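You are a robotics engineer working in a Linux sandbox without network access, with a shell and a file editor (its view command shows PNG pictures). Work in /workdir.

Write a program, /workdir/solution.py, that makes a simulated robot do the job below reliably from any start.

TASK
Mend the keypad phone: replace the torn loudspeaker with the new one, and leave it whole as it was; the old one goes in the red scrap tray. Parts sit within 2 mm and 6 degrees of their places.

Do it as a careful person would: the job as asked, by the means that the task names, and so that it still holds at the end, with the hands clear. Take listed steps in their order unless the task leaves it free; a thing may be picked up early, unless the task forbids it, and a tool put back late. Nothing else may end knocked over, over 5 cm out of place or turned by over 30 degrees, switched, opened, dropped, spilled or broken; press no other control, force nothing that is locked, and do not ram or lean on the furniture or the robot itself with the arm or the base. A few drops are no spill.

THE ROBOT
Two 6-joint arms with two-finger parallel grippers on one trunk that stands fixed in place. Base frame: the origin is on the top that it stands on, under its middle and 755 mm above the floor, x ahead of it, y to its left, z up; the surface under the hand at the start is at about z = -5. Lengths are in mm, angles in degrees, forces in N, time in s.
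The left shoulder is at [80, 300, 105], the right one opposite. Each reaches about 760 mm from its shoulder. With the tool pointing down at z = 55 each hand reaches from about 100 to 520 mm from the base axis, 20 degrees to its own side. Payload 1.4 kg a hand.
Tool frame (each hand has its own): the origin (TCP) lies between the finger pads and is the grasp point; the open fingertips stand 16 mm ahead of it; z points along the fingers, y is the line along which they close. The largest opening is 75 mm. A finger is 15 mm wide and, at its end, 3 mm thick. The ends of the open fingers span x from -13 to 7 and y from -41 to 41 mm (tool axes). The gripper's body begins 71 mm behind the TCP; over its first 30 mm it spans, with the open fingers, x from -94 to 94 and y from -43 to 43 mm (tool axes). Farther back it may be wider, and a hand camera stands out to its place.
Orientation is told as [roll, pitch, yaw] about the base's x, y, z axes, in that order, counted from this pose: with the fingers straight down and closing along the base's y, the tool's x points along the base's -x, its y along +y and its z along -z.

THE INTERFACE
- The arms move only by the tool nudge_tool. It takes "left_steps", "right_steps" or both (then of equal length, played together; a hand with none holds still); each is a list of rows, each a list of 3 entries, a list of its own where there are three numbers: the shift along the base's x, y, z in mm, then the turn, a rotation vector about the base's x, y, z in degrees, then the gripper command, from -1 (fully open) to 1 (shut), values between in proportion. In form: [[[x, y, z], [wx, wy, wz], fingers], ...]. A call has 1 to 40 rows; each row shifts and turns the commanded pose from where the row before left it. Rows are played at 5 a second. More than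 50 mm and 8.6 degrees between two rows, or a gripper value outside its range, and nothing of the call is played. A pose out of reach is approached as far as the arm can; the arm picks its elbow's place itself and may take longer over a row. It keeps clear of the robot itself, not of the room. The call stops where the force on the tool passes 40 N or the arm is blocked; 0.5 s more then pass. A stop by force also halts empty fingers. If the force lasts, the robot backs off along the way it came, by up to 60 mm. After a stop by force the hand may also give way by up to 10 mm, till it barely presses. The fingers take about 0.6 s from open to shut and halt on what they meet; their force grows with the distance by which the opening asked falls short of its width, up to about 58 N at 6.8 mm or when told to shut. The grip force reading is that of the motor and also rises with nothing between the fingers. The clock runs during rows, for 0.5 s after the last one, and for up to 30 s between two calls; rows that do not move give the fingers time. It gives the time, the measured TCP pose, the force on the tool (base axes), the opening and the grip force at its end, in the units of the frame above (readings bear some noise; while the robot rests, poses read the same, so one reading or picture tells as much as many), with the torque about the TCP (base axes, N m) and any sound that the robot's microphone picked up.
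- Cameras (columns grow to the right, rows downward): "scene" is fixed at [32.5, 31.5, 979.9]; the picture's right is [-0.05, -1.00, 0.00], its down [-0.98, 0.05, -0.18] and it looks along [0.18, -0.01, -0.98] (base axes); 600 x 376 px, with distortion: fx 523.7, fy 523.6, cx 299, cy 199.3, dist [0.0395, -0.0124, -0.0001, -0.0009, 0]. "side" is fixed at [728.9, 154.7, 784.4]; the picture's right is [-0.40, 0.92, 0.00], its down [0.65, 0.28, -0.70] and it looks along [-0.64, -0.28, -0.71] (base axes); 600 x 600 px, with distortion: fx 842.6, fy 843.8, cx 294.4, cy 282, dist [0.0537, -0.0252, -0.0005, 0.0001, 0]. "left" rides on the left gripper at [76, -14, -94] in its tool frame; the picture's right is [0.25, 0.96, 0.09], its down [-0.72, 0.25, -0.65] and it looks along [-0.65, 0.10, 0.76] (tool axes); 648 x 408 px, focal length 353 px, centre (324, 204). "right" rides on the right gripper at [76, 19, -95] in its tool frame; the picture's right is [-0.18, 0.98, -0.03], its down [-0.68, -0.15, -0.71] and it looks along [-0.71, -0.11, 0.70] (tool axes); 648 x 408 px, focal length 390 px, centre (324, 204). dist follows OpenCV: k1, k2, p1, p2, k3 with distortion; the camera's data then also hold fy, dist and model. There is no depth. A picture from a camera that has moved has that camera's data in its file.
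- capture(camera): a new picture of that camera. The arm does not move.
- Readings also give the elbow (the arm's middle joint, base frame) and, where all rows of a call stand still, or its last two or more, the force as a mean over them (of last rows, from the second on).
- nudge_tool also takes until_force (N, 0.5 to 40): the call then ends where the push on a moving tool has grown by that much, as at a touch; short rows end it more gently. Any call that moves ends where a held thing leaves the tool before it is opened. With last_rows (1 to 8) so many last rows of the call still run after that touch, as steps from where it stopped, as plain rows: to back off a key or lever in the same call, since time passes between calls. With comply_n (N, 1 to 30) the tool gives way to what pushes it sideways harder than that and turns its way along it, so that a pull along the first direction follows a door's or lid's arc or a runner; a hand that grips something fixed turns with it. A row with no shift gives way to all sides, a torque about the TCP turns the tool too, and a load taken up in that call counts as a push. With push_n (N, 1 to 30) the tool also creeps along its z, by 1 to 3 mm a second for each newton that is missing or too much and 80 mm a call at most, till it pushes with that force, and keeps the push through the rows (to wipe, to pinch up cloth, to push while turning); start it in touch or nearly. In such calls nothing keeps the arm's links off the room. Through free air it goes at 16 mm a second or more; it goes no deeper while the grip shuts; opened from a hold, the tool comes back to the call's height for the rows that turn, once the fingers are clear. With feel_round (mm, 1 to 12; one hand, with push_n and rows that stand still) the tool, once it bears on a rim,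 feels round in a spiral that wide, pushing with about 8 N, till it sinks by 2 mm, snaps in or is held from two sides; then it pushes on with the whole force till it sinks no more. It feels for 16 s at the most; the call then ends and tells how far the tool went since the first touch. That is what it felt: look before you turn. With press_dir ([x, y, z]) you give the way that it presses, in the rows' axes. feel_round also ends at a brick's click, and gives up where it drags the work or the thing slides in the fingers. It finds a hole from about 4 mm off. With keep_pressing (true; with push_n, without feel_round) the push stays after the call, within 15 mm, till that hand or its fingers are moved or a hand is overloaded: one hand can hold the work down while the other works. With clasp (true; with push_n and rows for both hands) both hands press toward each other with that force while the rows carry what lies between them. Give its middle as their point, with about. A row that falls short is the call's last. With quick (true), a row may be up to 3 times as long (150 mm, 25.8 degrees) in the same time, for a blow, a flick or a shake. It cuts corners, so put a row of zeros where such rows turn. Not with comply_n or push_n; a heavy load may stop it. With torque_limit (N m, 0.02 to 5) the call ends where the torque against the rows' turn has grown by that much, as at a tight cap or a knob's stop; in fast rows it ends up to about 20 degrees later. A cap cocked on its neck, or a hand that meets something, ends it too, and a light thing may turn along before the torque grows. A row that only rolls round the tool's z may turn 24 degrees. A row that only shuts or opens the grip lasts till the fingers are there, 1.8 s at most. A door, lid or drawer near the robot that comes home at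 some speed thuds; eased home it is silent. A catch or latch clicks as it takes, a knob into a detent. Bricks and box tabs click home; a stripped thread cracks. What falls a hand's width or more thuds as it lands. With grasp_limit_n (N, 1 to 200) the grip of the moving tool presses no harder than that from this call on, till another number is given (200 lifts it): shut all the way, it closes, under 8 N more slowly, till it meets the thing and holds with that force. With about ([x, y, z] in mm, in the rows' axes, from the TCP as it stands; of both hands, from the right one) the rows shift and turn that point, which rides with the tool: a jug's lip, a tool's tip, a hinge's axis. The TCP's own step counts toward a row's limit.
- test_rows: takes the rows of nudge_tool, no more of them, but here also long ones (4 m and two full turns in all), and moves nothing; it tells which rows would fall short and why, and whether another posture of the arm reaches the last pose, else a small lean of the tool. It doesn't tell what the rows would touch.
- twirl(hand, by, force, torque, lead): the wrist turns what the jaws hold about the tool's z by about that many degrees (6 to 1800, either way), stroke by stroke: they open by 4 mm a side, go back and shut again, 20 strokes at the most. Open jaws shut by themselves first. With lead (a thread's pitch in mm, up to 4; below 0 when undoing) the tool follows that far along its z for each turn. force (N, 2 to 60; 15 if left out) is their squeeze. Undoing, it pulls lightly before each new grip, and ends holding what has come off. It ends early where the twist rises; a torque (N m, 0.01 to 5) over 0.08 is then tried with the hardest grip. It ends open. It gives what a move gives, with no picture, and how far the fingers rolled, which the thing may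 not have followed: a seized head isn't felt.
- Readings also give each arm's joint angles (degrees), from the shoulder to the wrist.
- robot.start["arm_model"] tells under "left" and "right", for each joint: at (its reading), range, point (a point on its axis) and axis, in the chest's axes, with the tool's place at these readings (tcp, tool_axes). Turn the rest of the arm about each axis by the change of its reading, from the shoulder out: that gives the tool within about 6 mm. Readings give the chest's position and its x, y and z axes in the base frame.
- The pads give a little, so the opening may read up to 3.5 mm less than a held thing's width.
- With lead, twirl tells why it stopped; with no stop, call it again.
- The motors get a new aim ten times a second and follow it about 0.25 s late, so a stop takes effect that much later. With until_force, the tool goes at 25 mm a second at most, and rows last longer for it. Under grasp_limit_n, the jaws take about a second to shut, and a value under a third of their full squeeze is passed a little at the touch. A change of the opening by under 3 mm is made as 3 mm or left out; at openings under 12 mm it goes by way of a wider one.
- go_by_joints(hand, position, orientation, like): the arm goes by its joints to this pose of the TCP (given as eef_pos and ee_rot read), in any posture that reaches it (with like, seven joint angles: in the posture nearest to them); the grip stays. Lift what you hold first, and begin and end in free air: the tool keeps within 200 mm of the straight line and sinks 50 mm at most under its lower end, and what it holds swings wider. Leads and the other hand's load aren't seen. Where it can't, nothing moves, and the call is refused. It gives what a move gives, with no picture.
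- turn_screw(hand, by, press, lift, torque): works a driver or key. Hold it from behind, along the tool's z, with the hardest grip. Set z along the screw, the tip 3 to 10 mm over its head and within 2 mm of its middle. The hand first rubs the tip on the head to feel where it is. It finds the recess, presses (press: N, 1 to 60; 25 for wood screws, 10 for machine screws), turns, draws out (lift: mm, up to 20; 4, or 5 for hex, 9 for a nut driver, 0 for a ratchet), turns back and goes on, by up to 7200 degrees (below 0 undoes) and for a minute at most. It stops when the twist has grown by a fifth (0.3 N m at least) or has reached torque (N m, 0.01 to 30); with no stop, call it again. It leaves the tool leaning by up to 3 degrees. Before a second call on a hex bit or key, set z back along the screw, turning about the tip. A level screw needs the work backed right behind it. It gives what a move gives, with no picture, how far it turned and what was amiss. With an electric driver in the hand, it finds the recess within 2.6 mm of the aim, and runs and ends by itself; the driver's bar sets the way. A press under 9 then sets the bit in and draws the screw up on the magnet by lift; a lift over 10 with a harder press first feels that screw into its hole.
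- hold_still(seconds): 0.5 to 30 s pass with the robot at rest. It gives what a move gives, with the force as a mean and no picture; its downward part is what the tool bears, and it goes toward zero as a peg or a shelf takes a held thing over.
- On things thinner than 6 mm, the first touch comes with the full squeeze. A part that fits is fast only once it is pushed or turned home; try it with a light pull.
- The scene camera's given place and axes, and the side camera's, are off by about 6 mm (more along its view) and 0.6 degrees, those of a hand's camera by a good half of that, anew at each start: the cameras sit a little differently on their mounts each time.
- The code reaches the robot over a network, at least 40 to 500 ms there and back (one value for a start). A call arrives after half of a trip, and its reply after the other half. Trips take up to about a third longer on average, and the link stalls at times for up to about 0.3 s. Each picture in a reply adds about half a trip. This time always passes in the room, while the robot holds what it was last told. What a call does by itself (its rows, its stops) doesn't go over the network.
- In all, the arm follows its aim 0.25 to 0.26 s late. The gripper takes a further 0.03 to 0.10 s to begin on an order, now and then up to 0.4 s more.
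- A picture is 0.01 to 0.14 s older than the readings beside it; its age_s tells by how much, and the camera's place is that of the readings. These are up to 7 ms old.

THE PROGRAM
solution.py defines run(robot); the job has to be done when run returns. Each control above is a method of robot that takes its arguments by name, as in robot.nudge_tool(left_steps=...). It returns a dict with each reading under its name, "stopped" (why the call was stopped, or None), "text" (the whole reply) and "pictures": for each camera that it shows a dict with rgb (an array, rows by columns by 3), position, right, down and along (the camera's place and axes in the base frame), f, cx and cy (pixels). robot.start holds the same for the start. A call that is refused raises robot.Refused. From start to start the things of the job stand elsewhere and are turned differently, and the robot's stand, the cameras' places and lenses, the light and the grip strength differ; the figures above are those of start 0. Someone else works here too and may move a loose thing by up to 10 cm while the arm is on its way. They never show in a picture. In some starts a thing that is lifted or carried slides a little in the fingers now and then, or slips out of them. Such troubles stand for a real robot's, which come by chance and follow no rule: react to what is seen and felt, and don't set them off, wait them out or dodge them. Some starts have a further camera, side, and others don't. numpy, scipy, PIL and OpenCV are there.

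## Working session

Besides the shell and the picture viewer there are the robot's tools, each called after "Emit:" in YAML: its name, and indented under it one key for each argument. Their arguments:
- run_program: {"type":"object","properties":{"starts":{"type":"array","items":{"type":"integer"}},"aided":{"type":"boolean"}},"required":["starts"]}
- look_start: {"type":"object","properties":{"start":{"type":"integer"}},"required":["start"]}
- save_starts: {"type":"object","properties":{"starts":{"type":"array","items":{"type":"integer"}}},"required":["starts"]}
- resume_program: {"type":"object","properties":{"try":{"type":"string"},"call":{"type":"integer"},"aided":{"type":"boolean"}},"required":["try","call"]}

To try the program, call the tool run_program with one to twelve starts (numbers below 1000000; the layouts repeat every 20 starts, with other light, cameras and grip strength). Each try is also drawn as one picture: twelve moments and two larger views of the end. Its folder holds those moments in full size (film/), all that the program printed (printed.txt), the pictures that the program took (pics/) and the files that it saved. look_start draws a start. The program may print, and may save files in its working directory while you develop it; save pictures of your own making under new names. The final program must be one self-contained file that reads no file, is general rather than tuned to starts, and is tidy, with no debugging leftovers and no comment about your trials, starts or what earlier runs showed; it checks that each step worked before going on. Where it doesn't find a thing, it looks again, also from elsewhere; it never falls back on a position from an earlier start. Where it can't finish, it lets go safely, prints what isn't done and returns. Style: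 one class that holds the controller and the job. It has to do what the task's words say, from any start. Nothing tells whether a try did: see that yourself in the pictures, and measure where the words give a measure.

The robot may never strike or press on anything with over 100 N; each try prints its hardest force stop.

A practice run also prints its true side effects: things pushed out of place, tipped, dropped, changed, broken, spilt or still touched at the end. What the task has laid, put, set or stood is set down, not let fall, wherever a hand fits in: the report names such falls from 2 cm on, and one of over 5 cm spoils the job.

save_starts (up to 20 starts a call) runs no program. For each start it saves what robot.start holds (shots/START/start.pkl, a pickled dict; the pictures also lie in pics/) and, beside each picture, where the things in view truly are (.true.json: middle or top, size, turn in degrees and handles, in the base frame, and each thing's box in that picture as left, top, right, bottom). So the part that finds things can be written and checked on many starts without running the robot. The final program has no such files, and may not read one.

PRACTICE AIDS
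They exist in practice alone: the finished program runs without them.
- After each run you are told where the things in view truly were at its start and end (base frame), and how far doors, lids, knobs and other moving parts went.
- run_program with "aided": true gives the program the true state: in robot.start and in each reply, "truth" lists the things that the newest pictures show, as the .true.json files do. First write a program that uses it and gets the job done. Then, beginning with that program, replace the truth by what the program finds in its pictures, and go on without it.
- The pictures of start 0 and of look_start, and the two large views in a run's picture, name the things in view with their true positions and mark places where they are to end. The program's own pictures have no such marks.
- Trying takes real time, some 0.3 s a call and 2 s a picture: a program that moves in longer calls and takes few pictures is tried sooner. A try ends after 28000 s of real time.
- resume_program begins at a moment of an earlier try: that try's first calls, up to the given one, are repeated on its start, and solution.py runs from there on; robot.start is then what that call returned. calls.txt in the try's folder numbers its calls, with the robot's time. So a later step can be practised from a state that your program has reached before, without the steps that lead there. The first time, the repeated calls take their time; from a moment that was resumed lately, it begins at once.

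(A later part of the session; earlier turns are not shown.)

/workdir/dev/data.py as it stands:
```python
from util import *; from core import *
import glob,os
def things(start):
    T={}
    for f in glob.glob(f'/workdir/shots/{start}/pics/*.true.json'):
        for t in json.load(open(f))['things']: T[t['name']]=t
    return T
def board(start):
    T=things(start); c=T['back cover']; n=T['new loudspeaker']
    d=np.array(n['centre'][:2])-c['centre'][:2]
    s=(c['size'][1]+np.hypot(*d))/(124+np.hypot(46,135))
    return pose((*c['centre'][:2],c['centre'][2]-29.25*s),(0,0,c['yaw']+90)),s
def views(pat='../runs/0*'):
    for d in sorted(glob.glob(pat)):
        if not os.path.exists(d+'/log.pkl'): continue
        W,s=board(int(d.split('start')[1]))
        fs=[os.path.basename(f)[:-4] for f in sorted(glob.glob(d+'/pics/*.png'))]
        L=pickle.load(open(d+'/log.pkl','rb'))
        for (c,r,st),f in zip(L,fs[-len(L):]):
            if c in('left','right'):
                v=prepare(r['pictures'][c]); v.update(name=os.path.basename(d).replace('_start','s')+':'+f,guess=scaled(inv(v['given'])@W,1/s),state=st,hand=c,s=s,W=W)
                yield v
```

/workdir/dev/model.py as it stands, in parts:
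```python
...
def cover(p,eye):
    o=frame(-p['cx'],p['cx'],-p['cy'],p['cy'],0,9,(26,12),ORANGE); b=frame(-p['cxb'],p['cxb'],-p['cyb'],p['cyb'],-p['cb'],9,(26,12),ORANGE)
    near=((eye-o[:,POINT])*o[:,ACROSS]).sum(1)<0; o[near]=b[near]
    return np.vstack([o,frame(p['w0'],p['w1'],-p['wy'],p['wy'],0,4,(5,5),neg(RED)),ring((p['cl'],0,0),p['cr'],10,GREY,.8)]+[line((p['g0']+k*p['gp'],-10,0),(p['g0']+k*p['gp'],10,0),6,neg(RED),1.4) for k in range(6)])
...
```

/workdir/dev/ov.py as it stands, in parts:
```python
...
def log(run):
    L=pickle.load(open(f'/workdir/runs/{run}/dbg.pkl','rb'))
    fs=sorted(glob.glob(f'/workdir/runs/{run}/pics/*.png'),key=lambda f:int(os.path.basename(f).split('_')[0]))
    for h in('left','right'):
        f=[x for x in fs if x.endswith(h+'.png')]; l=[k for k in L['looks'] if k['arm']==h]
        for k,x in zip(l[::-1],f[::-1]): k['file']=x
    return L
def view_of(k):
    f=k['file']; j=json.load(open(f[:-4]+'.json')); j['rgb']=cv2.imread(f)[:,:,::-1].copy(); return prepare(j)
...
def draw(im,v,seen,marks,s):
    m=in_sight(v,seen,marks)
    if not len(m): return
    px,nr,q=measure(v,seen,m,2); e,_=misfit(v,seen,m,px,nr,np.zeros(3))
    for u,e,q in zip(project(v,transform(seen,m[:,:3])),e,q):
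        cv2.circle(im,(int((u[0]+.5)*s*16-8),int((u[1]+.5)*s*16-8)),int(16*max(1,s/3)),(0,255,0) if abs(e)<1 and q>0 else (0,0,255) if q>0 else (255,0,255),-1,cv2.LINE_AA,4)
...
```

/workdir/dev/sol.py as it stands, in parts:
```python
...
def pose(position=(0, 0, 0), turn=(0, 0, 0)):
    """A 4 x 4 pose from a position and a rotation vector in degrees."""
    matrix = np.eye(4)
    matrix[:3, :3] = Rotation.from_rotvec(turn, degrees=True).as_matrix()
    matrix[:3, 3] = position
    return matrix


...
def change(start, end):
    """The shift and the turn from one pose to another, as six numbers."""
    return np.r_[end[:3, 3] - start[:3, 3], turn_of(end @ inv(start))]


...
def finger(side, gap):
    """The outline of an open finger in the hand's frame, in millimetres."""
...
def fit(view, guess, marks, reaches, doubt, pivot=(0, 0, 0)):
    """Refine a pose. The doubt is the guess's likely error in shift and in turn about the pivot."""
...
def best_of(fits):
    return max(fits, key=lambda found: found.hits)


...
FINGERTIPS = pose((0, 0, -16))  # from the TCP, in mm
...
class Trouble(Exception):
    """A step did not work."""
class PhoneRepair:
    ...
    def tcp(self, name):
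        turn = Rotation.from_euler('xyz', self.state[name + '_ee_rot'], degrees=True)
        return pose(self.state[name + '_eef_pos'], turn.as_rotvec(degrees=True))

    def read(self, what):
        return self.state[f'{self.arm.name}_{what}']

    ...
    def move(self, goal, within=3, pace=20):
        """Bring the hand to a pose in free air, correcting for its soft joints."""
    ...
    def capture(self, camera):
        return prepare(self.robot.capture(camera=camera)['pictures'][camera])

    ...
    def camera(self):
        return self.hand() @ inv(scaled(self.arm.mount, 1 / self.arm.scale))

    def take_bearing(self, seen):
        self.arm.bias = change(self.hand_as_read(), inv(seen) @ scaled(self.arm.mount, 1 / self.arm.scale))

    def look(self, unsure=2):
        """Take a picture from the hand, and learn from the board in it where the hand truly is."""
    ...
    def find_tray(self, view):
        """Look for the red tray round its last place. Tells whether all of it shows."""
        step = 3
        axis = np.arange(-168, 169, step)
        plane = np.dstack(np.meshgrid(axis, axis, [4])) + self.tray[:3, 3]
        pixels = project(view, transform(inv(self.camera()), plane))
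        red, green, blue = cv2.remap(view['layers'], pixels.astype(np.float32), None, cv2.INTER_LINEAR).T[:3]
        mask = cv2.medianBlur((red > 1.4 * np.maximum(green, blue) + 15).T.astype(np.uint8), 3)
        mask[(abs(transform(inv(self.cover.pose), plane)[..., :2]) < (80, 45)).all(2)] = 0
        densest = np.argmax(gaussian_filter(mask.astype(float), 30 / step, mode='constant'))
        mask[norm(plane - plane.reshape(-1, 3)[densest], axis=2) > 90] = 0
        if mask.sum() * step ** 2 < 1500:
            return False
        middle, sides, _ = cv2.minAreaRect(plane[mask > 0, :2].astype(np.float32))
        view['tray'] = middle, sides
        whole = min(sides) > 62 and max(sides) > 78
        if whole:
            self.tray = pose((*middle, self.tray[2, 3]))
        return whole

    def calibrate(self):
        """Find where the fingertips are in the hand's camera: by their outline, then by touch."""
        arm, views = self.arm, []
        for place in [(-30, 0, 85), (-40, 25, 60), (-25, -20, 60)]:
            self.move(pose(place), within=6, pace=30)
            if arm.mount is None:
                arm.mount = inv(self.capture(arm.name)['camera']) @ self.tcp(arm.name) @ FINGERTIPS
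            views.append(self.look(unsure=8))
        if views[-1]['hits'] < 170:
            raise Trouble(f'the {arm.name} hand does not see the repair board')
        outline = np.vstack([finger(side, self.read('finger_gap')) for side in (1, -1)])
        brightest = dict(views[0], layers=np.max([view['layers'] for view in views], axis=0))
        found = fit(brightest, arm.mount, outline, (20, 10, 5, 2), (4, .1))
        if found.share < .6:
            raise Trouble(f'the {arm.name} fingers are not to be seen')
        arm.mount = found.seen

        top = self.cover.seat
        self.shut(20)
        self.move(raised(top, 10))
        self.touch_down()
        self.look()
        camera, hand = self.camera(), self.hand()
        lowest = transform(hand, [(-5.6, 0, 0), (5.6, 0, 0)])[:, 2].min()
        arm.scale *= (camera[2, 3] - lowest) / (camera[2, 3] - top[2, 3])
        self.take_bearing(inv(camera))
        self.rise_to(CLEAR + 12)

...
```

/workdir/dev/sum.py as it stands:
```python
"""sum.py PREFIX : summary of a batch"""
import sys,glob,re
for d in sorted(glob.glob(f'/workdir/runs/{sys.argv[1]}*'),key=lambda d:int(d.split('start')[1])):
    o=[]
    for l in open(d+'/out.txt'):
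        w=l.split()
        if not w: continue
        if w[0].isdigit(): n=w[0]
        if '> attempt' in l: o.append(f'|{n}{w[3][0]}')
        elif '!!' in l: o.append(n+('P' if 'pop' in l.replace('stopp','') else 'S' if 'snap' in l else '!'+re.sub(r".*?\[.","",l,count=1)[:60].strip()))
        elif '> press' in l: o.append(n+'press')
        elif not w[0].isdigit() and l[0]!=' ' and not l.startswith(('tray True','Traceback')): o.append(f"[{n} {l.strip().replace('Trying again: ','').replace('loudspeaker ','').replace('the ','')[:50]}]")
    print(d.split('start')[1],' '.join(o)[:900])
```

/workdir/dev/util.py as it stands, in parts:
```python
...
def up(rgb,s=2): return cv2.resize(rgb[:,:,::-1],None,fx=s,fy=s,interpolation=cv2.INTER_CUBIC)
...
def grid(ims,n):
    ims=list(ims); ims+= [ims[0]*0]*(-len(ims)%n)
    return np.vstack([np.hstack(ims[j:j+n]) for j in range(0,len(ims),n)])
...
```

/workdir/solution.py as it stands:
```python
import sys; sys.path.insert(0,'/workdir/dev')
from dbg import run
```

```bash
cd /workdir; cat dev/dbg.py; cat dev/ov.py; cat dev/t15.py | head -60; cat runs/019_start20/out.txt | head -60; ls runs/019_start20 runs/019_start20/pics
```

```text
"""dev wrapper: logs everything"""
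import sys,pickle,time,traceback,functools,importlib
import numpy as np
import sol
from sol import *
np.set_printoptions(precision=1,suppress=True,linewidth=250,floatmode='fixed')
THINGS=('new loudspeaker','torn loudspeaker','phone body','back cover','speaker shield','scrap tray','repair board','phone battery')
def six(T): return None if T is None else np.r_[T[:3,3],turn_of(T)]
class Spy:
    def __init__(s,r): s.r=r; s.start=r.start; s.Refused=r.Refused; s.n=0; s.truth={}
    def __getattr__(s,k):
        def f(**kw):
            o=getattr(s.r,k)(**kw); s.n+=1
            for t in o.get('truth',[]): s.truth[t['name']]=t
            return o
        return f
class Dbg(PhoneRepair):
    def __init__(s,robot):
        super().__init__(Spy(robot)); s.moves=[]; s.looks=[]; s.snaps={}; s.depth=0
    def say(s,*a): print(f'{s.robot.n:4d}'+' '*(s.depth+1),*a)
    def command(s,aim,*a,**k):
        ok=super().command(aim,*a,**k); r=s.state
        s.moves.append(dict(n=s.robot.n,arm=s.arm.name,aim=aim,tcp=s.tcp(s.arm.name),hand=s.hand(),q=s.read('joint angles'),F=s.read('ft_force'),M=s.read('moment'),gap=s.read('finger_gap'),gf=s.read('grasp_force'),t=r['clock'],by=[f.name for f in traceback.extract_stack() if f.filename.endswith('sol.py')]))
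        ex=[l for l in r['text'].split('\n') if not l.startswith(('left_','right_','chest','clock')) and 'joints allow' not in l]
        if ex or not ok: s.say('!!',r['stopped'],ex,'F',s.read('ft_force'),'lag',change(s.tcp(s.arm.name),aim)[:3])
        return ok
    def look(s,*a,**k):
        b=s.arm.bias.copy(); g=inv(s.camera()); v=super().look(*a,**k); v['n']=s.robot.n
        s.looks.append(dict(n=s.robot.n,arm=s.arm.name,guess=g,seen=inv(s.camera()),hand=s.hand(),scale=s.arm.scale,bias=s.arm.bias,nmarks=len(s.landmarks),hits=v['hits'],parts=[],truth={k:t for k,t in s.robot.truth.items() if k in THINGS}))
        s.say('look',s.arm.name[0],'hits',v['hits'],'hand',six(s.hand()),'dbias',s.arm.bias-b,'gap',s.read('finger_gap'))
        return v
    def recognise(s,view,part,guesses,*a,**k):
        keep=[]; old=sol.best_of
        def spy(f): keep.append(old(f)); return keep[-1]
        sol.best_of=spy
        try: T=super().recognise(view,part,guesses,*a,**k)
        finally: sol.best_of=old
        if keep:
            if 'n' in view: s.looks[-1]['parts'].append(dict(name=part.name,seen=keep[-1].seen,share=keep[-1].share,ok=T is not None,guess=guesses[0]))
            s.say('   see',part.name,f'{keep[-1].share:.2f}',six(T),'' if T is None else f'inhand {six(inv(s.hand())@T)}')
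        return T
    def snap(s):
        s.snaps.setdefault(s.robot.n,pickle.dumps({k:v for k,v in s.__dict__.items() if k not in('robot','state','moves','looks','snaps','depth')}))
def wrap(name):
    f=getattr(PhoneRepair,name)
    def g(s,*a,**k):
        if s.depth==0: s.snap()
        s.say('>',name,*[x.name for x in a if hasattr(x,'name')],f"t={s.state['clock']}"); s.depth+=1
        try: return f(s,*a,**k)
        finally:
            if name=='calibrate': s.say('scale',round(s.arm.scale,4),'bias',s.arm.bias,'cam',inv(s.arm.mount)[:3,3])
            if name=='find_board': s.say('scale',round(s.arm.scale,4),six(s.board))
            s.depth-=1
    setattr(Dbg,name,g)
for n in 'find_board calibrate attempt find pick carry lay seat press withdraw pull let_go'.split():
    if hasattr(PhoneRepair,n): wrap(n)
def run(robot,job=None,resume=None):
    out=sys.stdout; sys.stdout=open('out.txt','w',buffering=1); d=Dbg(robot) if not resume else None
    if resume:
        L=pickle.load(open(f'/workdir/runs/{resume[0]}/dbg.pkl','rb')); robot.start.setdefault('arm_model',L['arm_model']); robot.start.setdefault('pictures',{'scene':0})
        d=Dbg(robot); d.__dict__.update(pickle.loads(L['snaps'][resume[1]])); d.robot.n=resume[1]
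    t=time.time()
    try: (job or Dbg.run)(d)
    except Exception: traceback.print_exc(file=sys.stdout)
    pickle.dump(dict(moves=d.moves,looks=d.looks,snaps=d.snaps,arm_model=robot.start['arm_model'],chest=robot.start['chest position']),open('dbg.pkl','wb'))
    sys.stdout.close(); sys.stdout=out
    L=open('out.txt').read().split('\n')
    print('\n'.join([l[:110] for l in L if l and not l[:4].strip().isdigit() and l[0]!=' '][-4:]),f"\ncalls {d.robot.n} looks {len(d.looks)} sim {d.state['clock']} real {time.time()-t:.0f} clicks {sum('snap' in l for l in L)}")
"""overlay: python3 dev/ov.py RUN call,call,.. [zoom] [ncols] [crop] -> view/a.png"""
import sys,json,pickle,glob,os,functools; sys.path.insert(0,'/workdir/dev')
from sol import *
import sol
from util import up,grid
@functools.cache
def log(run):
    L=pickle.load(open(f'/workdir/runs/{run}/dbg.pkl','rb'))
    fs=sorted(glob.glob(f'/workdir/runs/{run}/pics/*.png'),key=lambda f:int(os.path.basename(f).split('_')[0]))
    for h in('left','right'):
        f=[x for x in fs if x.endswith(h+'.png')]; l=[k for k in L['looks'] if k['arm']==h]
        for k,x in zip(l[::-1],f[::-1]): k['file']=x
    return L
def view_of(k):
    f=k['file']; j=json.load(open(f[:-4]+'.json')); j['rgb']=cv2.imread(f)[:,:,::-1].copy(); return prepare(j)
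def look(run,n): return min(log(run)['looks'],key=lambda k:abs(k['n']-n))
MARKS={'back cover':'COVER','shield':'SHIELD','torn loudspeaker':'TORN_SPEAKER','new loudspeaker':'NEW_SPEAKER','phone':'INSIDE'}
def draw(im,v,seen,marks,s):
    m=in_sight(v,seen,marks)
    if not len(m): return
    px,nr,q=measure(v,seen,m,2); e,_=misfit(v,seen,m,px,nr,np.zeros(3))
    for u,e,q in zip(project(v,transform(seen,m[:,:3])),e,q):
        cv2.circle(im,(int((u[0]+.5)*s*16-8),int((u[1]+.5)*s*16-8)),int(16*max(1,s/3)),(0,255,0) if abs(e)<1 and q>0 else (0,0,255) if q>0 else (255,0,255),-1,cv2.LINE_AA,4)
if __name__=='__main__':
    a=sys.argv+[None]*5; s=float(a[3] or 1); ims=[]
    for n in a[2].split(','):
        run=a[1]
        if ':' in n: run,n=a[1]+n.split(':')[0],n.split(':')[1]
        k=look(run,int(n)); v=view_of(k); im=up(v['rgb'],s)
        if not os.environ.get('RAW'):
            draw(im,v,k['seen'],MAT,s)
            for p in k['parts']: draw(im,v,p['seen'],getattr(sol,MARKS[p['name']]),s)
        if a[5]:
            r=int(int(a[5])*s); c=(project(v,k['parts'][-1]['seen'][:3,3])*s).astype(int)+r
            im=np.pad(im,((r,r),(r,r),(0,0)))[c[1]-r:c[1]+r,c[0]-r:c[0]+r].copy()
        cv2.putText(im,f"{run[9:]}:{k['n']}",(5,18),0,.6,(0,255,255),2); ims.append(im)
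    cv2.imwrite('/workdir/view/a.png',grid(ims,int(a[4] or 2)))
from ov import *
import data
from unittest.mock import MagicMock
class Off(PhoneRepair):
    def __init__(s,st=0):
        r=MagicMock(); r.start=pickle.load(open(f'/workdir/shots/{st}/start.pkl','rb')); r.capture=lambda camera:r.start; super().__init__(r)
    def camera(s): return s.cam
if __name__=='__main__':
  d=Off(); d.cover.pose=d.cover.rest
  for run in [os.path.basename(x) for x in sorted(glob.glob('/workdir/runs/018*')) if not x.endswith('12')]:
    W,s=data.board(int(run[9:])); o=[]; sh=[]; zs=[]
    for k in log(run)['looks']:
        d.cam=inv(k['seen'])
        for p in k['parts'][-1:]:
            if p['ok'] and p['name'][0]=='t':
                v=view_of(k); f=fit(v,search(v,[k['seen']@p['guess']],TORN_SPEAKER,9,.6,[0])[0],TORN_SPEAKER,(5,3,2),(5,8)); sh.append(f.share); z=(d.cam@f.seen)[2,3]
                if z<36: zs.append(round(z,1))
        if k['hand'][1,3]<-100 and k['hand'][0,3]>0:
            v=view_of(k); d.tray=pose((57,-135,11)); d.find_tray(v); T=k['truth']['scrap tray']; t=transform(inv(W),T['centre'])[:2]/s
            o.append('%.0f,%.0f:%.0fx%.0f'%(*(v['tray'][0]-t),*sorted(v['tray'][1])))
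    print(run[9:],(np.array(T['size'][:2])/s).round(),o[0],*o[-2:],round(min(sh),2),*zs)
  o=[]
  for st in range(20):
    d=Off(st); d.find_board(); W,s=data.board(st); o.append(round(norm(change(W,d.board)[[0,1,5]])))
  print(o)
   0  > find_board t=0.0
   1   scale 0.9363 [265.1 -40.9   0.0   0.0   0.0  -3.9]
   1  > calibrate t=0.0
   4   look r hits 349 hand [-23.2   4.5  86.9   0.3   0.1  -2.0] dbias [ 8.5  4.4  2.7  0.2 -0.3 -2.2] gap 75.0
   6   look r hits 375 hand [-40.1  24.4  60.4   0.2  -0.3  -0.3] dbias [-0.2 -0.4 -0.2 -0.1  0.0  0.0] gap 75.0
   8   look r hits 319 hand [-27.1 -17.8  58.9  -0.2   0.2   0.2] dbias [-1.3  0.7 -0.6 -0.1 -0.1  0.1] gap 75.0
  16   look r hits 262 hand [ 2.4 -4.5 37.8  0.6 -0.4 -0.2] dbias [ 1.5 -4.9 -1.8  0.2  0.1 -0.0] gap 0.0
  18   scale 0.929 bias [ 9.2 -0.3 -1.2  0.2 -0.2 -2.1] cam [-77.7  20.2 115.7]
  18  > withdraw t=22.0
  21  > calibrate t=26.7
  24   look l hits 320 hand [-16.4   1.8  69.8  -0.4  -0.8  -1.6] dbias [ 15.3   2.7 -14.9  -0.2  -0.9  -1.4] gap 75.0
  26   look l hits 375 hand [-39.7  26.5  57.2   0.5   0.1   0.0] dbias [-0.1  1.5 -0.8  0.3 -0.0  0.1] gap 75.0
  28   look l hits 320 hand [-24.0 -19.8  60.0  -0.4  -0.5  -0.1] dbias [ 0.6 -1.2  0.3 -0.3 -0.1 -0.0] gap 75.0
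  28   scale 0.9363 bias [ 15.8   3.0 -15.5  -0.2  -1.0  -1.3] cam [-85.5 -14.3 114.1]
Giving up: the left fingers are not to be seen.
Not done: take off the back cover; take off the shield; scrap the torn loudspeaker; put in the new loudspeaker; put back the shield; put back the back cover
  28  > withdraw t=33.1
runs/019_start20:
calls.txt
dbg.pkl
film
film.png
out.txt
pics
printed.txt
solution.py

runs/019_start20/pics:
000_left.json
000_left.png
000_right.json
000_right.png
000_scene.json
000_scene.png
000_side.json
000_side.png
001_scene.json
001_scene.png
003_right.json
003_right.png
004_right.json
004_right.png
007_right.json
007_right.png
009_right.json
009_right.png
019_right.json
019_right.png
028_left.json
028_left.png
029_left.json
029_left.png
031_left.json
031_left.png
033_left.json
033_left.png
```

```bash
cd /workdir/dev; python sum.py 019; python ev.py 019
```

```text
12 |41b 61P |84s 128P |149t |192n |254s 315S |321b 371S [379 The phone is mended.]
16 |42b 63P |86s 107P |128t |169n |223s 272S |278b 321S [327 The phone is mended.]
18 |41b 60P |83s 109P |132t |175n |232s 291S |298b 358S [364 The phone is mended.]
19 |41b 62P |85s 109P |133t |175n |218s 272S |278b 328S [333 The phone is mended.]
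20 [28 Giving up: left fingers are not to be seen.] [28 Not done: take off back cover; take off shield; sc]
22 |41b 61P |83s 104P |125t |169n |210s 262S |268b 312S [319 The phone is mended.]
24 |40b 60P |81s 108P |129t |168n |212s 248S |255b 305S [312 The phone is mended.]
28 |45b 70P |91s 114P |136t |173n |243s 292S |298b 369S [374 The phone is mended.]
37 |42b 65P |88s 122P |146t |184n |228s 269S |277b 327S [332 The phone is mended.]
41 |42b 60P |83s 112P |134t |175n |230s 276S |282b 318S [325 The phone is mended.]
43 |37b 59P |81s 108P |129t |165n |218s 282S |289b 350S [357 The phone is mended.]
45 |39b 58P |81s 104P |126t |165n |217s 267S |272b 334S [340 The phone is mended.]
12
16 151slide:t:car(-1,0,2,2,-4,0) 156slide:t:car(0,-0,-1,-1,4,0)
18 119slide:s:car(-0,-0,-3,0,5,0)
19
20
22
24 151slide:t:car(-1,0,2,2,-4,0)
28 155slide:t:car(-1,0,2,1,-3,0) 160slide:t:car(1,-0,-2,-2,2,-0) 316slide:b:car(-0,-0,-5,0,-1,0)
37 165slide:t:car(-1,0,2,2,-3,-0) 168slide:t:car(-1,0,1,1,2,0) 170slide:t:car(2,-1,-3,-3,1,-0)
41 162slide:t:car(1,-0,-2,-0,1,0)
43 147slide:t:car(-1,0,2,3,-3,0) 153slide:t:car(1,-0,-2,-2,3,0)
45 147slide:t:car(-0,0,2,0,-5,0) 152slide:t:car(1,-0,-1,-1,3,-0)
```

```bash
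cd /workdir/dev; cat > t20.py <<'E'
from ov import *
import sys
def calib_views(run,h):
    L=log(run); ks=[k for k in L['looks'] if k['arm']==h][:3]
    views=[view_of(k) for k in ks]
    # mount as read
    mv=[m for m in L['moves'] if m['arm']==h and m['n']<ks[0]['n']][-1]
    mount=inv(views[0]['camera'])@mv['tcp']@FINGERTIPS
    return views,mount,mv['gap']
if __name__=='__main__':
    ims=[]
    for run,h in [('019_start20','left'),('019_start20','right')]:
        views,mount,gap=calib_views(run,h)
        outline=np.vstack([finger(side,gap) for side in (1,-1)])
        b=dict(views[0],layers=np.max([v['layers'] for v in views],axis=0))
        f=fit(b,mount,outline,(20,10,5,2),(4,.1)); print(run,h,f.share,f.hits,change(mount,f.seen))
        im=up(views[0]['rgb'],1.3); ims.append(im)
        im=up(b['layers'][...,:3].astype(np.uint8),1.3); draw(im,b,f.seen,outline,1.3); ims.append(im)
    cv2.imwrite('/workdir/view/a.png',grid(ims,2))
E
python t20.py
```

```text
019_start20 left 0.3625 29 [-1.9   2.12 -4.41  0.01 -0.01  0.03]
019_start20 right 1.0 80 [-4.15  0.01  3.38  0.07 -0.03  0.02]
```

View /workdir/view/a.png

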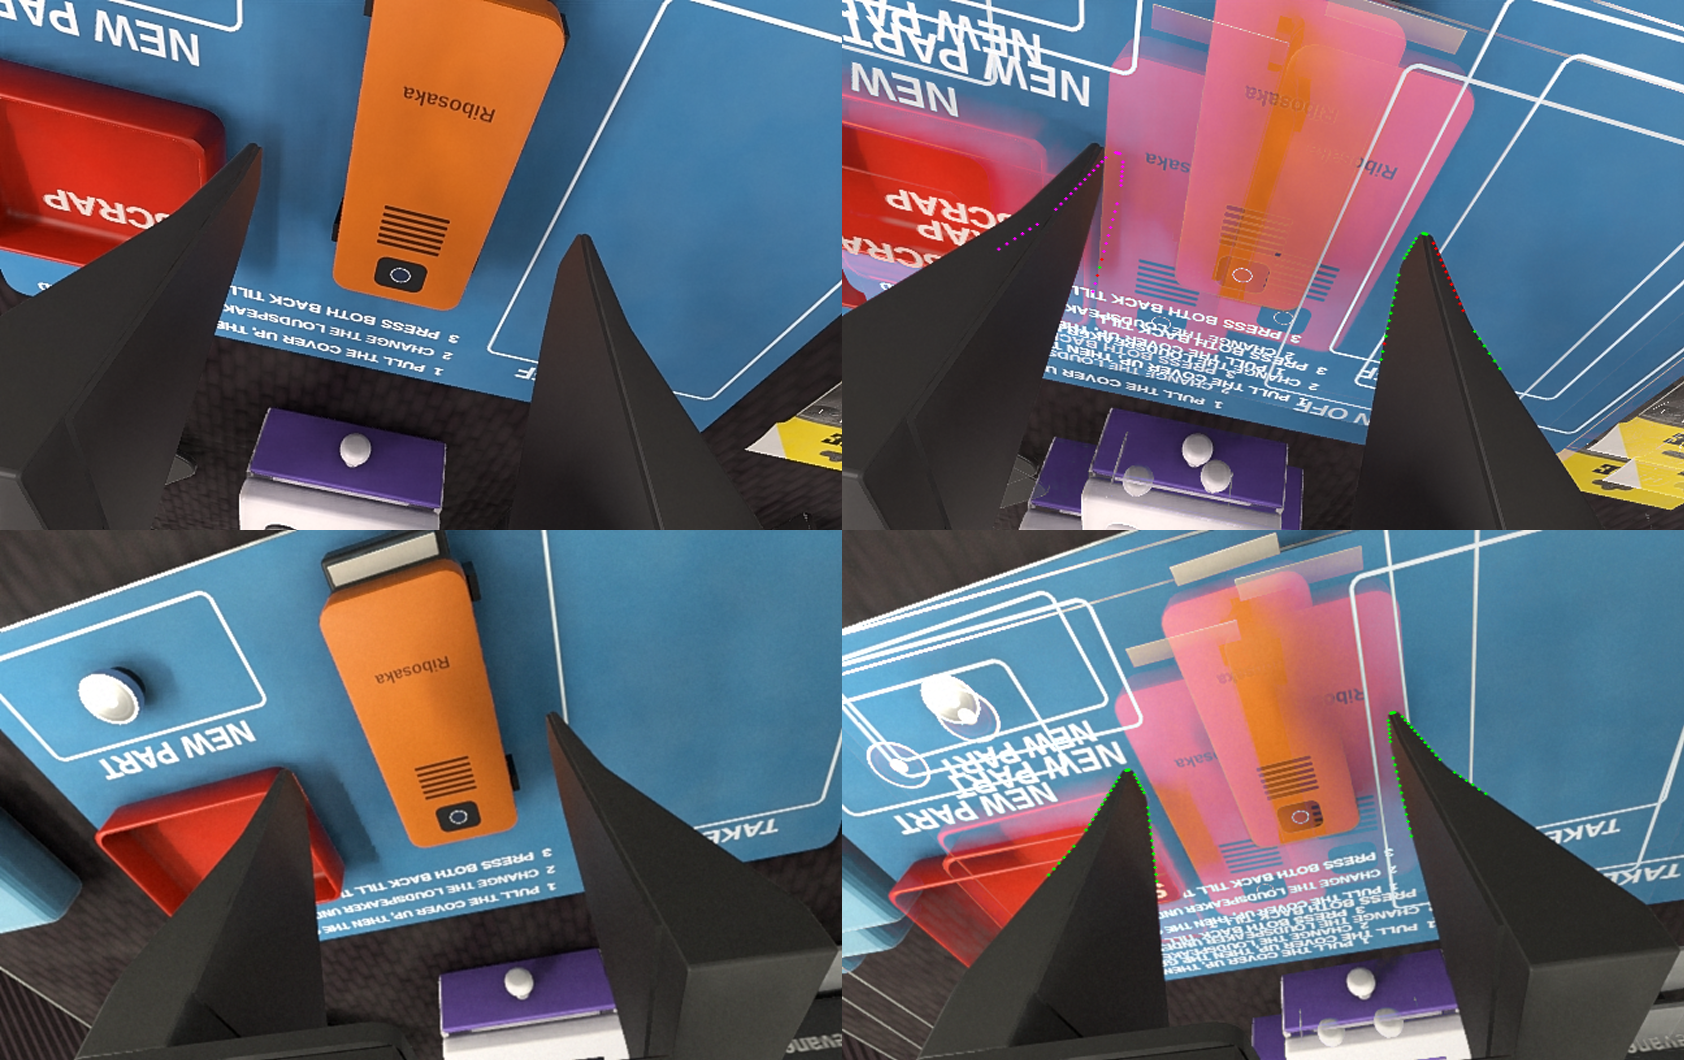

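```bash
cd /workdir/dev; cat > t21.py <<'E'
from t20 import *
import time
np.set_printoptions(precision=1,suppress=True,linewidth=200)
for run in [os.path.basename(x) for x in sorted(glob.glob('/workdir/runs/01[5-9]*'))]:
    o=[]
    for h in ('left','right'):
        try: views,mount,gap=calib_views(run,h)
        except Exception as e: continue
        outline=np.vstack([finger(side,gap) for side in (1,-1)])
        b=dict(views[0],layers=np.max([v['layers'] for v in views],axis=0))
        f=fit(b,mount,outline,(20,10,5,2),(4,.1))
        t=time.time()
        fs=[fit(b,pose(sh)@mount,outline,(20,10,5,2),(6,.1)) for sh in product((-7,0,7),repeat=3)]
        g=best_of(fs)
        o.append(f'{h[0]} {f.share:.2f} -> {g.share:.2f} n={sum(x.hits>.9*g.hits for x in fs):2d} {change(mount,g.seen)[:3]} d {norm(change(f.seen,g.seen)[:3]):.2f} {time.time()-t:.1f}s')
    print(run,*o,sep=' | ')
E
python t21.py
```

```text
015_start0 | l 1.00 -> 1.00 n=19 [1.  3.  3.6] d 0.01 0.3s | r 0.97 -> 0.97 n=18 [-2.6 -1.9 -0.7] d 0.00 0.3s
015_start12 | r 0.97 -> 0.97 n=20 [0.5 1.4 3.2] d 0.01 0.3s
015_start17 | l 0.99 -> 0.99 n=25 [-2.3  2.2 -0.3] d 0.00 0.3s | r 1.00 -> 1.00 n=12 [-4.7  2.4  1.9] d 0.01 0.3s
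015_start2 | l 1.00 -> 1.00 n=18 [-3.7  0.3  3.6] d 0.00 0.3s | r 1.00 -> 1.00 n=15 [-3.5  1.3 -1.8] d 0.00 0.2s
015_start4 | l 0.94 -> 0.95 n=23 [0.7 0.3 0.9] d 0.00 0.3s | r 1.00 -> 1.00 n=18 [ 1.8  5.3 -1.2] d 0.02 0.2s
015_start8 | l 0.97 -> 0.97 n=18 [-4.4  1.4 -1.4] d 0.02 0.2s | r 0.94 -> 0.95 n=16 [ 1.6  2.3 -1.9] d 0.03 0.3s
016_start0 | r 0.10 -> 0.30 n= 1 [-11.6   7.7   7.2] d 16.27 0.3s
016_start10 | l 0.15 -> 0.23 n= 6 [-8.3 -3.   2.8] d 12.71 0.2s
016_start12 | l 0.17 -> 0.24 n= 1 [-0.8 -0.4  5.5] d 10.20 0.2s
016_start17 | l 0.17 -> 0.29 n= 1 [-1.8 -8.8 11.3] d 13.11 0.2s
016_start5 | r 0.11 -> 0.36 n= 6 [-11.6   1.4  -0.2] d 15.74 0.2s
016_start8 | r 0.09 -> 0.25 n= 1 [-12.1   8.4  -9.9] d 14.92 0.2s
017_start17 | l 1.00 -> 1.00 n=22 [-2.4  2.2 -0.4] d 0.00 0.2s
017_start5 | r 1.00 -> 1.00 n=12 [-4.2  5.3  1.2] d 0.01 0.2s
017_start8 | r 0.97 -> 0.97 n=15 [ 1.4  2.5 -1.8] d 0.00 0.2s
018_start1 | l 0.99 -> 0.99 n=16 [-2.3  3.3 -4.8] d 0.01 0.2s | r 0.99 -> 0.99 n=14 [-1.3  2.   0.4] d 0.02 0.2s
018_start10 | l 0.93 -> 0.93 n=18 [-5.1  2.3 -1.8] d 0.02 0.3s | r 0.88 -> 0.89 n=14 [-3.3  2.7  2.6] d 0.10 0.3s
018_start11 | l 0.99 -> 1.00 n=20 [-2.4  2.6 -3.2] d 0.02 0.3s | r 0.99 -> 0.99 n=18 [2.4 2.6 1.3] d 0.00 0.3s
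018_start12 | l 1.00 -> 1.00 n=16 [ 0.5  0.5 -3. ] d 0.00 0.3s | r 0.96 -> 0.96 n=20 [-0.1  1.6  3.3] d 0.01 0.3s
018_start13 | l 0.95 -> 0.96 n=16 [-0.4 -3.7 -1.9] d 0.01 0.2s | r 0.99 -> 0.99 n=13 [-2.3  4.3  4.7] d 0.01 0.2s
018_start14 | l 1.00 -> 1.00 n=20 [1.2 1.2 0.7] d 0.01 0.2s | r 0.97 -> 0.97 n=16 [-0.7 -0.  -2.9] d 0.00 0.2s
018_start15 | l 1.00 -> 1.00 n=19 [ 2.6 -1.9  0.6] d 0.01 0.2s | r 1.00 -> 1.00 n=18 [-2.6  0.8  1.6] d 0.00 0.2s
018_start3 | l 1.00 -> 1.00 n=13 [ 0.6 -1.3 -1.1] d 0.00 0.2s | r 0.93 -> 0.93 n=13 [-0.5 -1.8 -2.8] d 0.01 0.2s
018_start5 | l 1.00 -> 1.00 n=22 [ 1.1 -2.9  0.4] d 0.02 0.2s | r 1.00 -> 1.00 n=12 [-4.1  4.9  1.3] d 0.01 0.2s
018_start6 | l 1.00 -> 1.00 n=24 [-1.1  3.3 -2. ] d 0.00 0.3s | r 0.97 -> 0.97 n=18 [-0.   3.4 -1.3] d 0.00 0.3s
018_start7 | l 0.88 -> 0.89 n=15 [-2.6  0.3  8.8] d 0.08 0.2s | r 0.91 -> 0.93 n=17 [2.2 2.  0.3] d 0.02 0.3s
018_start9 | l 1.00 -> 1.00 n=17 [ 2.3 -2.9 -3.4] d 0.01 0.4s | r 0.99 -> 0.99 n=17 [ 1.7 -2.   3.3] d 0.00 0.2s
019_start12 | l 1.00 -> 1.00 n=16 [ 0.2  0.1 -2.9] d 0.00 0.2s | r 0.95 -> 0.96 n=20 [-0.1  1.8  3.6] d 0.02 0.2s
019_start16 | l 1.00 -> 1.00 n=20 [-2.8  1.7 -3. ] d 0.00 0.3s | r 0.99 -> 0.99 n=20 [-0.3  0.7  2. ] d 0.01 0.2s
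019_start18 | l 1.00 -> 1.00 n=20 [-2.4  0.2  4.3] d 0.02 0.3s | r 0.99 -> 0.99 n=14 [ 2.5  2.8 -2. ] d 0.00 0.2s
019_start19 | l 0.99 -> 0.99 n=20 [-2.5  1.2 -1.1] d 0.00 0.2s | r 1.00 -> 1.00 n=21 [-1.7 -0.6  0.8] d 0.00 0.2s
019_start20 | l 0.36 -> 0.88 n= 9 [ -4.2   2.2 -13. ] d 8.85 0.2s | r 1.00 -> 1.00 n=14 [-4.1  0.   3.4] d 0.01 0.2s
019_start22 | l 1.00 -> 1.00 n=21 [ 0.9 -0.1 -0.4] d 0.01 0.3s | r 1.00 -> 1.00 n=15 [ 0.1 -0.7 -2.7] d 0.00 0.2s
019_start24 | l 0.90 -> 0.90 n=17 [-0.6  2.3  5.3] d 0.05 0.2s | r 0.97 -> 0.99 n=15 [-0.6  3.8  1.6] d 0.01 0.2s
019_start28 | l 0.95 -> 0.95 n=18 [-3.9 -1.7 -3. ] d 0.01 0.3s | r 0.99 -> 0.99 n=11 [-2.6  3.9 -4.5] d 0.02 0.2s
019_start37 | l 1.00 -> 1.00 n=18 [-2.5 -0.   3.3] d 0.00 0.2s | r 1.00 -> 1.00 n=15 [-0.1  6.5  0.8] d 0.01 0.2s
019_start41 | l 0.96 -> 0.97 n=18 [ 3.2 -0.7 -3.6] d 0.02 0.2s | r 1.00 -> 1.00 n=14 [-3.1  4.5 -0.9] d 0.00 0.2s
019_start43 | l 0.99 -> 0.99 n=18 [ 0.8 -2.   4.1] d 0.01 0.3s | r 1.00 -> 1.00 n=18 [-3.2  0.3 -2.9] d 0.01 0.3s
019_start45 | l 0.95 -> 0.97 n=13 [3.8 2.1 0.1] d 0.03 0.3s | r 1.00 -> 1.00 n=22 [-1.6 -2.2  1.6] d 0.00 0.3s
```

```bash
cd /workdir/dev; cat > t22.py <<'E'
from t20 import *
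np.set_printoptions(precision=1,suppress=True,linewidth=200)
ims=[]
for run,h in [('019_start20','left'),('018_start7','left'),('019_start24','left'),('018_start10','right')]:
    views,mount,gap=calib_views(run,h)
    outline=np.vstack([finger(side,gap) for side in (1,-1)])
    b=dict(views[0],layers=np.max([v['layers'] for v in views],axis=0))
    for dbt in [(6,.1),(10,.1),(10,.4),(10,2)]:
        g=best_of([fit(b,pose(sh)@mount,outline,(20,10,5,2),dbt) for sh in product((-7,0,7),repeat=3)])
        print(run,h,dbt,f'{g.share:.2f}',change(mount,g.seen),inv(g.seen)[:3,3],views[0]['f'])
        if dbt==(10,.1):
            im=up(b['layers'][...,:3].astype(np.uint8),2); draw(im,b,g.seen,outline,2); ims.append(im[150:650,250:1100])
cv2.imwrite('/workdir/view/a.png',grid(ims,2))
E
python t22.py
```

```text
019_start20 left (6, 0.1) 0.88 [ -4.2   2.2 -13.   -0.    0.1   0.2] [-78.8  -9.4 102.9] 421.1
019_start20 left (10, 0.1) 0.88 [ -4.2   2.2 -13.   -0.    0.1   0.2] [-78.8  -9.4 102.9] 421.1
019_start20 left (10, 0.4) 0.97 [ -4.    2.2 -12.9  -0.   -0.2   0.5] [-78.7 -10.1 103. ] 421.1
019_start20 left (10, 2) 0.99 [ -4.    2.2 -12.9  -0.   -0.4   0.6] [-78.6 -10.5 103.1] 421.1
018_start7 left (6, 0.1) 0.89 [-2.6  0.3  8.8  0.  -0.  -0.2] [-88.1 -13.5 118.4] 364.1
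018_start7 left (10, 0.1) 0.89 [-2.6  0.3  8.8  0.  -0.  -0.2] [-88.1 -13.5 118.4] 364.1
018_start7 left (10, 0.4) 0.91 [-2.7  0.2  9.1 -0.  -0.2 -0.3] [-88.  -13.8 118.8] 364.1
018_start7 left (10, 2) 0.91 [-2.7  0.2  9.1 -0.1 -0.3 -0.3] [-87.9 -14.1 118.9] 364.1
019_start24 left (6, 0.1) 0.90 [-0.6  2.3  5.3  0.  -0.  -0.1] [-88.8 -15.5 112.9] 393.0
019_start24 left (10, 0.1) 0.90 [-0.6  2.3  5.3  0.  -0.  -0.1] [-88.8 -15.5 112.9] 393.0
019_start24 left (10, 0.4) 0.93 [-0.7  2.3  5.5  0.1  0.2 -0.3] [-89.  -14.9 113. ] 393.0
019_start24 left (10, 2) 0.93 [-0.8  2.2  5.5  0.1  0.4 -0.4] [-89.2 -14.5 113. ] 393.0
018_start10 right (6, 0.1) 0.89 [-3.3  2.7  2.6  0.   0.   0.2] [-84.1  13.5 114.1] 387.4
018_start10 right (10, 0.1) 0.88 [-3.3  2.8  2.5  0.   0.   0.2] [-84.1  13.5 114. ] 387.4
018_start10 right (10, 0.4) 0.96 [-3.1  2.5  2.9 -0.1 -0.1  0.5] [-84.   13.1 114.8] 387.4
018_start10 right (10, 2) 0.96 [-3.   2.5  3.  -0.2 -0.2  0.6] [-84.   12.9 114.9] 387.4
```

View /workdir/view/a.png

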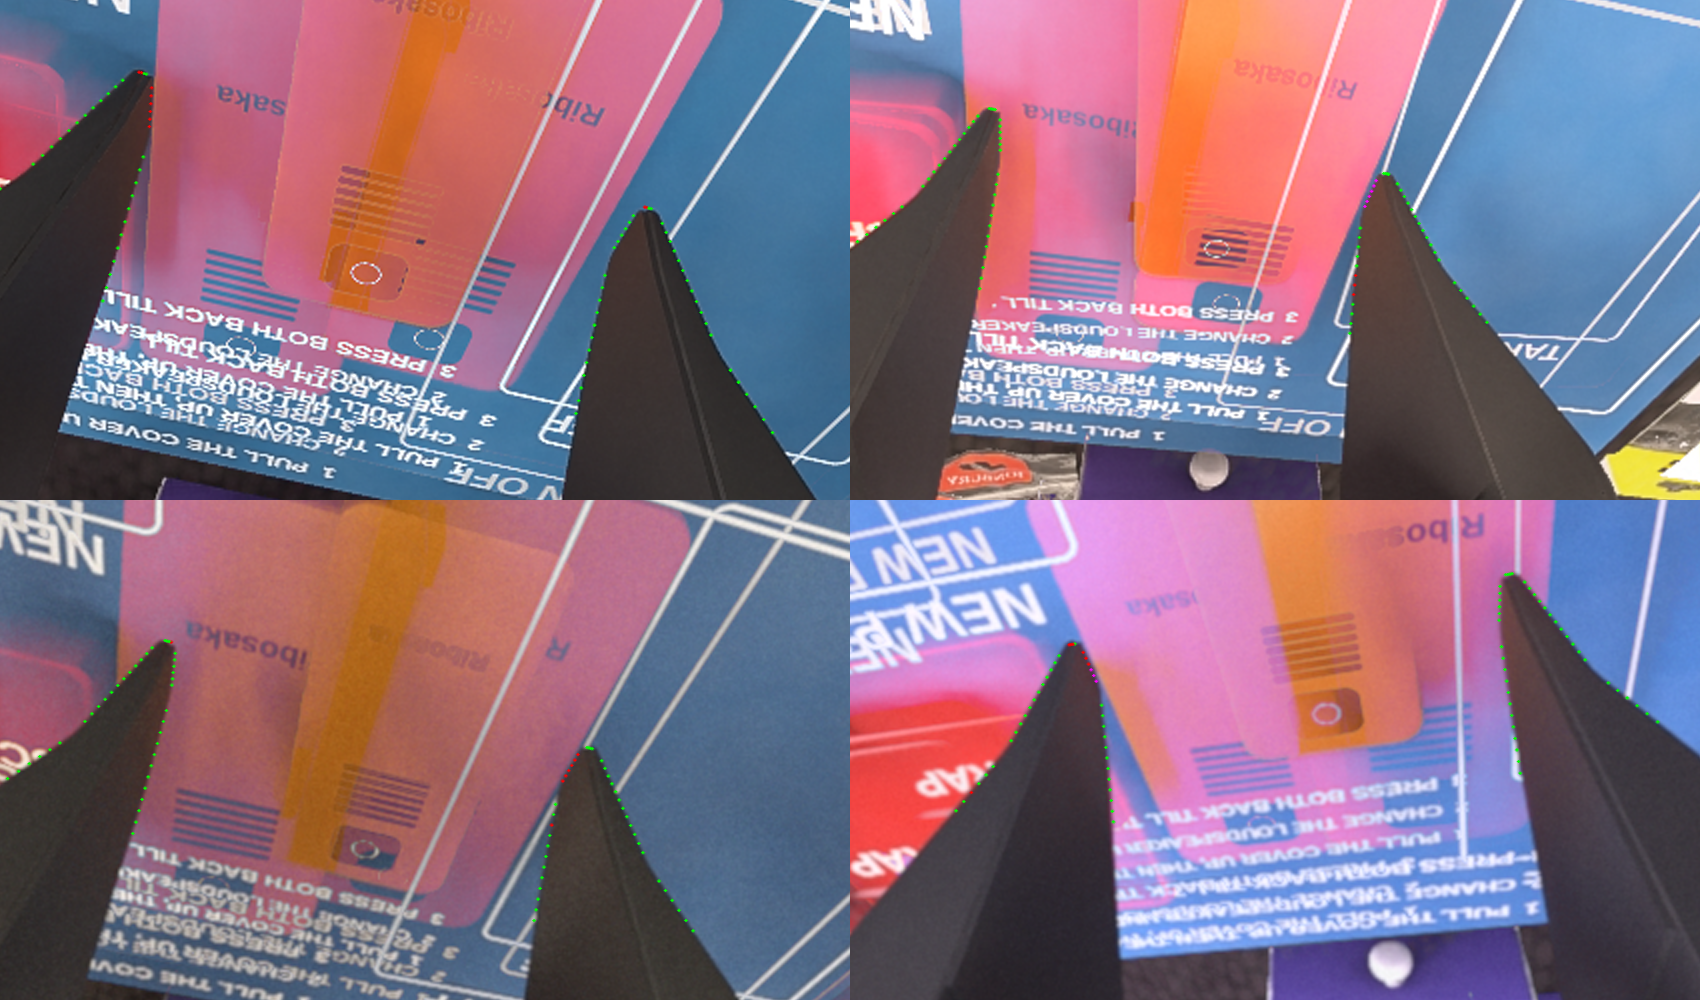

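```bash
cd /workdir/dev; cp sol.py sol_019.py; python - <<'E'
s=open('tail.py').read()
a=s.index('    def calibrate(self):'); b=s.index('        top = self.cover.seat\n')
s=s[:a]+'''    def find_fingers(self):
        """Find the fingers' outline in the hand's camera, against the board seen from several places."""
        arm, views = self.arm, []
        outline = np.vstack([finger(side, self.read('finger_gap')) for side in (1, -1)])
        for place in [(-30, 0, 85), (-40, 25, 60), (-25, -20, 60), (-10, 10, 70), (-50, 40, 80), (0, -10, 85)]:
            self.move(pose(place), within=6, pace=30)
            if arm.mount is None:
                arm.mount = inv(self.capture(arm.name)['camera']) @ self.tcp(arm.name) @ FINGERTIPS
            views.append(self.look(unsure=8))
            if len(views) < 3 or views[-1]['hits'] < 170:
                continue
            brightest = dict(views[0], layers=np.max([view['layers'] for view in views], axis=0))
            found = best_of(fit(brightest, pose(shift) @ arm.mount, outline, (20, 10, 5, 2), (6, .3))
                            for shift in product((-6, 0, 6), (-6, 0, 6), (-12, 0, 12)))
            if found.share > .7:
                arm.mount = found.seen
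                return
        raise Trouble(f'the {arm.name} camera does not show the board and the fingers')

    def calibrate(self):
        """Learn where the fingertips are, and the board's size by touching the phone with them."""
        self.find_fingers()
        self.look()
'''+s[b:].replace("        top = self.cover.seat\n","        arm, top = self.arm, self.cover.seat\n",1)
s=s.replace("        view['tray'] = middle, sides\n","")
open('tail.py','w').write(s)
E
cat head.py tail.py > sol.py; grep -n "def calibrate" -A18 tail.py; grep -n "look r\|look l" ../runs/019_start20/out.txt
```

```text
299:    def calibrate(self):
300-        """Learn where the fingertips are, and the board's size by touching the phone with them."""
301-        self.find_fingers()
302-        self.look()
303-        arm, top = self.arm, self.cover.seat
304-        self.shut(20)
305-        self.move(raised(top, 10))
306-        self.touch_down()
307-        self.look()
308-        camera, hand = self.camera(), self.hand()
309-        lowest = transform(hand, [(-5.6, 0, 0), (5.6, 0, 0)])[:, 2].min()
310-        arm.scale *= (camera[2, 3] - lowest) / (camera[2, 3] - top[2, 3])
311-        self.take_bearing(inv(camera))
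312-        self.rise_to(CLEAR + 12)
313-
314-    # ------------------------------------------------------------ handling
315-
316-    def holds(self, part):
317-        return self.arm.fingers == 1 and abs(self.read('finger_gap') / self.arm.scale - part.width + 1) < 4
4:   4   look r hits 349 hand [-23.2   4.5  86.9   0.3   0.1  -2.0] dbias [ 8.5  4.4  2.7  0.2 -0.3 -2.2] gap 75.0
5:   6   look r hits 375 hand [-40.1  24.4  60.4   0.2  -0.3  -0.3] dbias [-0.2 -0.4 -0.2 -0.1  0.0  0.0] gap 75.0
6:   8   look r hits 319 hand [-27.1 -17.8  58.9  -0.2   0.2   0.2] dbias [-1.3  0.7 -0.6 -0.1 -0.1  0.1] gap 75.0
7:  16   look r hits 262 hand [ 2.4 -4.5 37.8  0.6 -0.4 -0.2] dbias [ 1.5 -4.9 -1.8  0.2  0.1 -0.0] gap 0.0
11:  24   look l hits 320 hand [-16.4   1.8  69.8  -0.4  -0.8  -1.6] dbias [ 15.3   2.7 -14.9  -0.2  -0.9  -1.4] gap 75.0
12:  26   look l hits 375 hand [-39.7  26.5  57.2   0.5   0.1   0.0] dbias [-0.1  1.5 -0.8  0.3 -0.0  0.1] gap 75.0
13:  28   look l hits 320 hand [-24.0 -19.8  60.0  -0.4  -0.5  -0.1] dbias [ 0.6 -1.2  0.3 -0.3 -0.1 -0.0] gap 75.0
```

```bash
cd /workdir/dev; python - <<'E'
s=open('tail.py').read()
s=s.replace("""                arm.mount = found.seen
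                return
""","""                camera, arm.mount = self.camera(), found.seen
                self.take_bearing(inv(camera))
                return
""").replace("""        self.find_fingers()
        self.look()
        arm, top = self.arm, self.cover.seat
""","""        arm, top = self.arm, self.cover.seat
        self.find_fingers()
""")
open('tail.py','w').write(s)
E
cat head.py tail.py > sol.py; cp ../solution.py stub.py; cp sol.py ../solution.py; python -m pyflakes sol.py; awk 'length>120' sol.py
```

```text
        return tcp, np.transpose([np.r_[np.radians(np.cross(axis, tcp[:3, 3] - point)), axis] for point, axis in joints])
python3.13: No module named pyflakes
```

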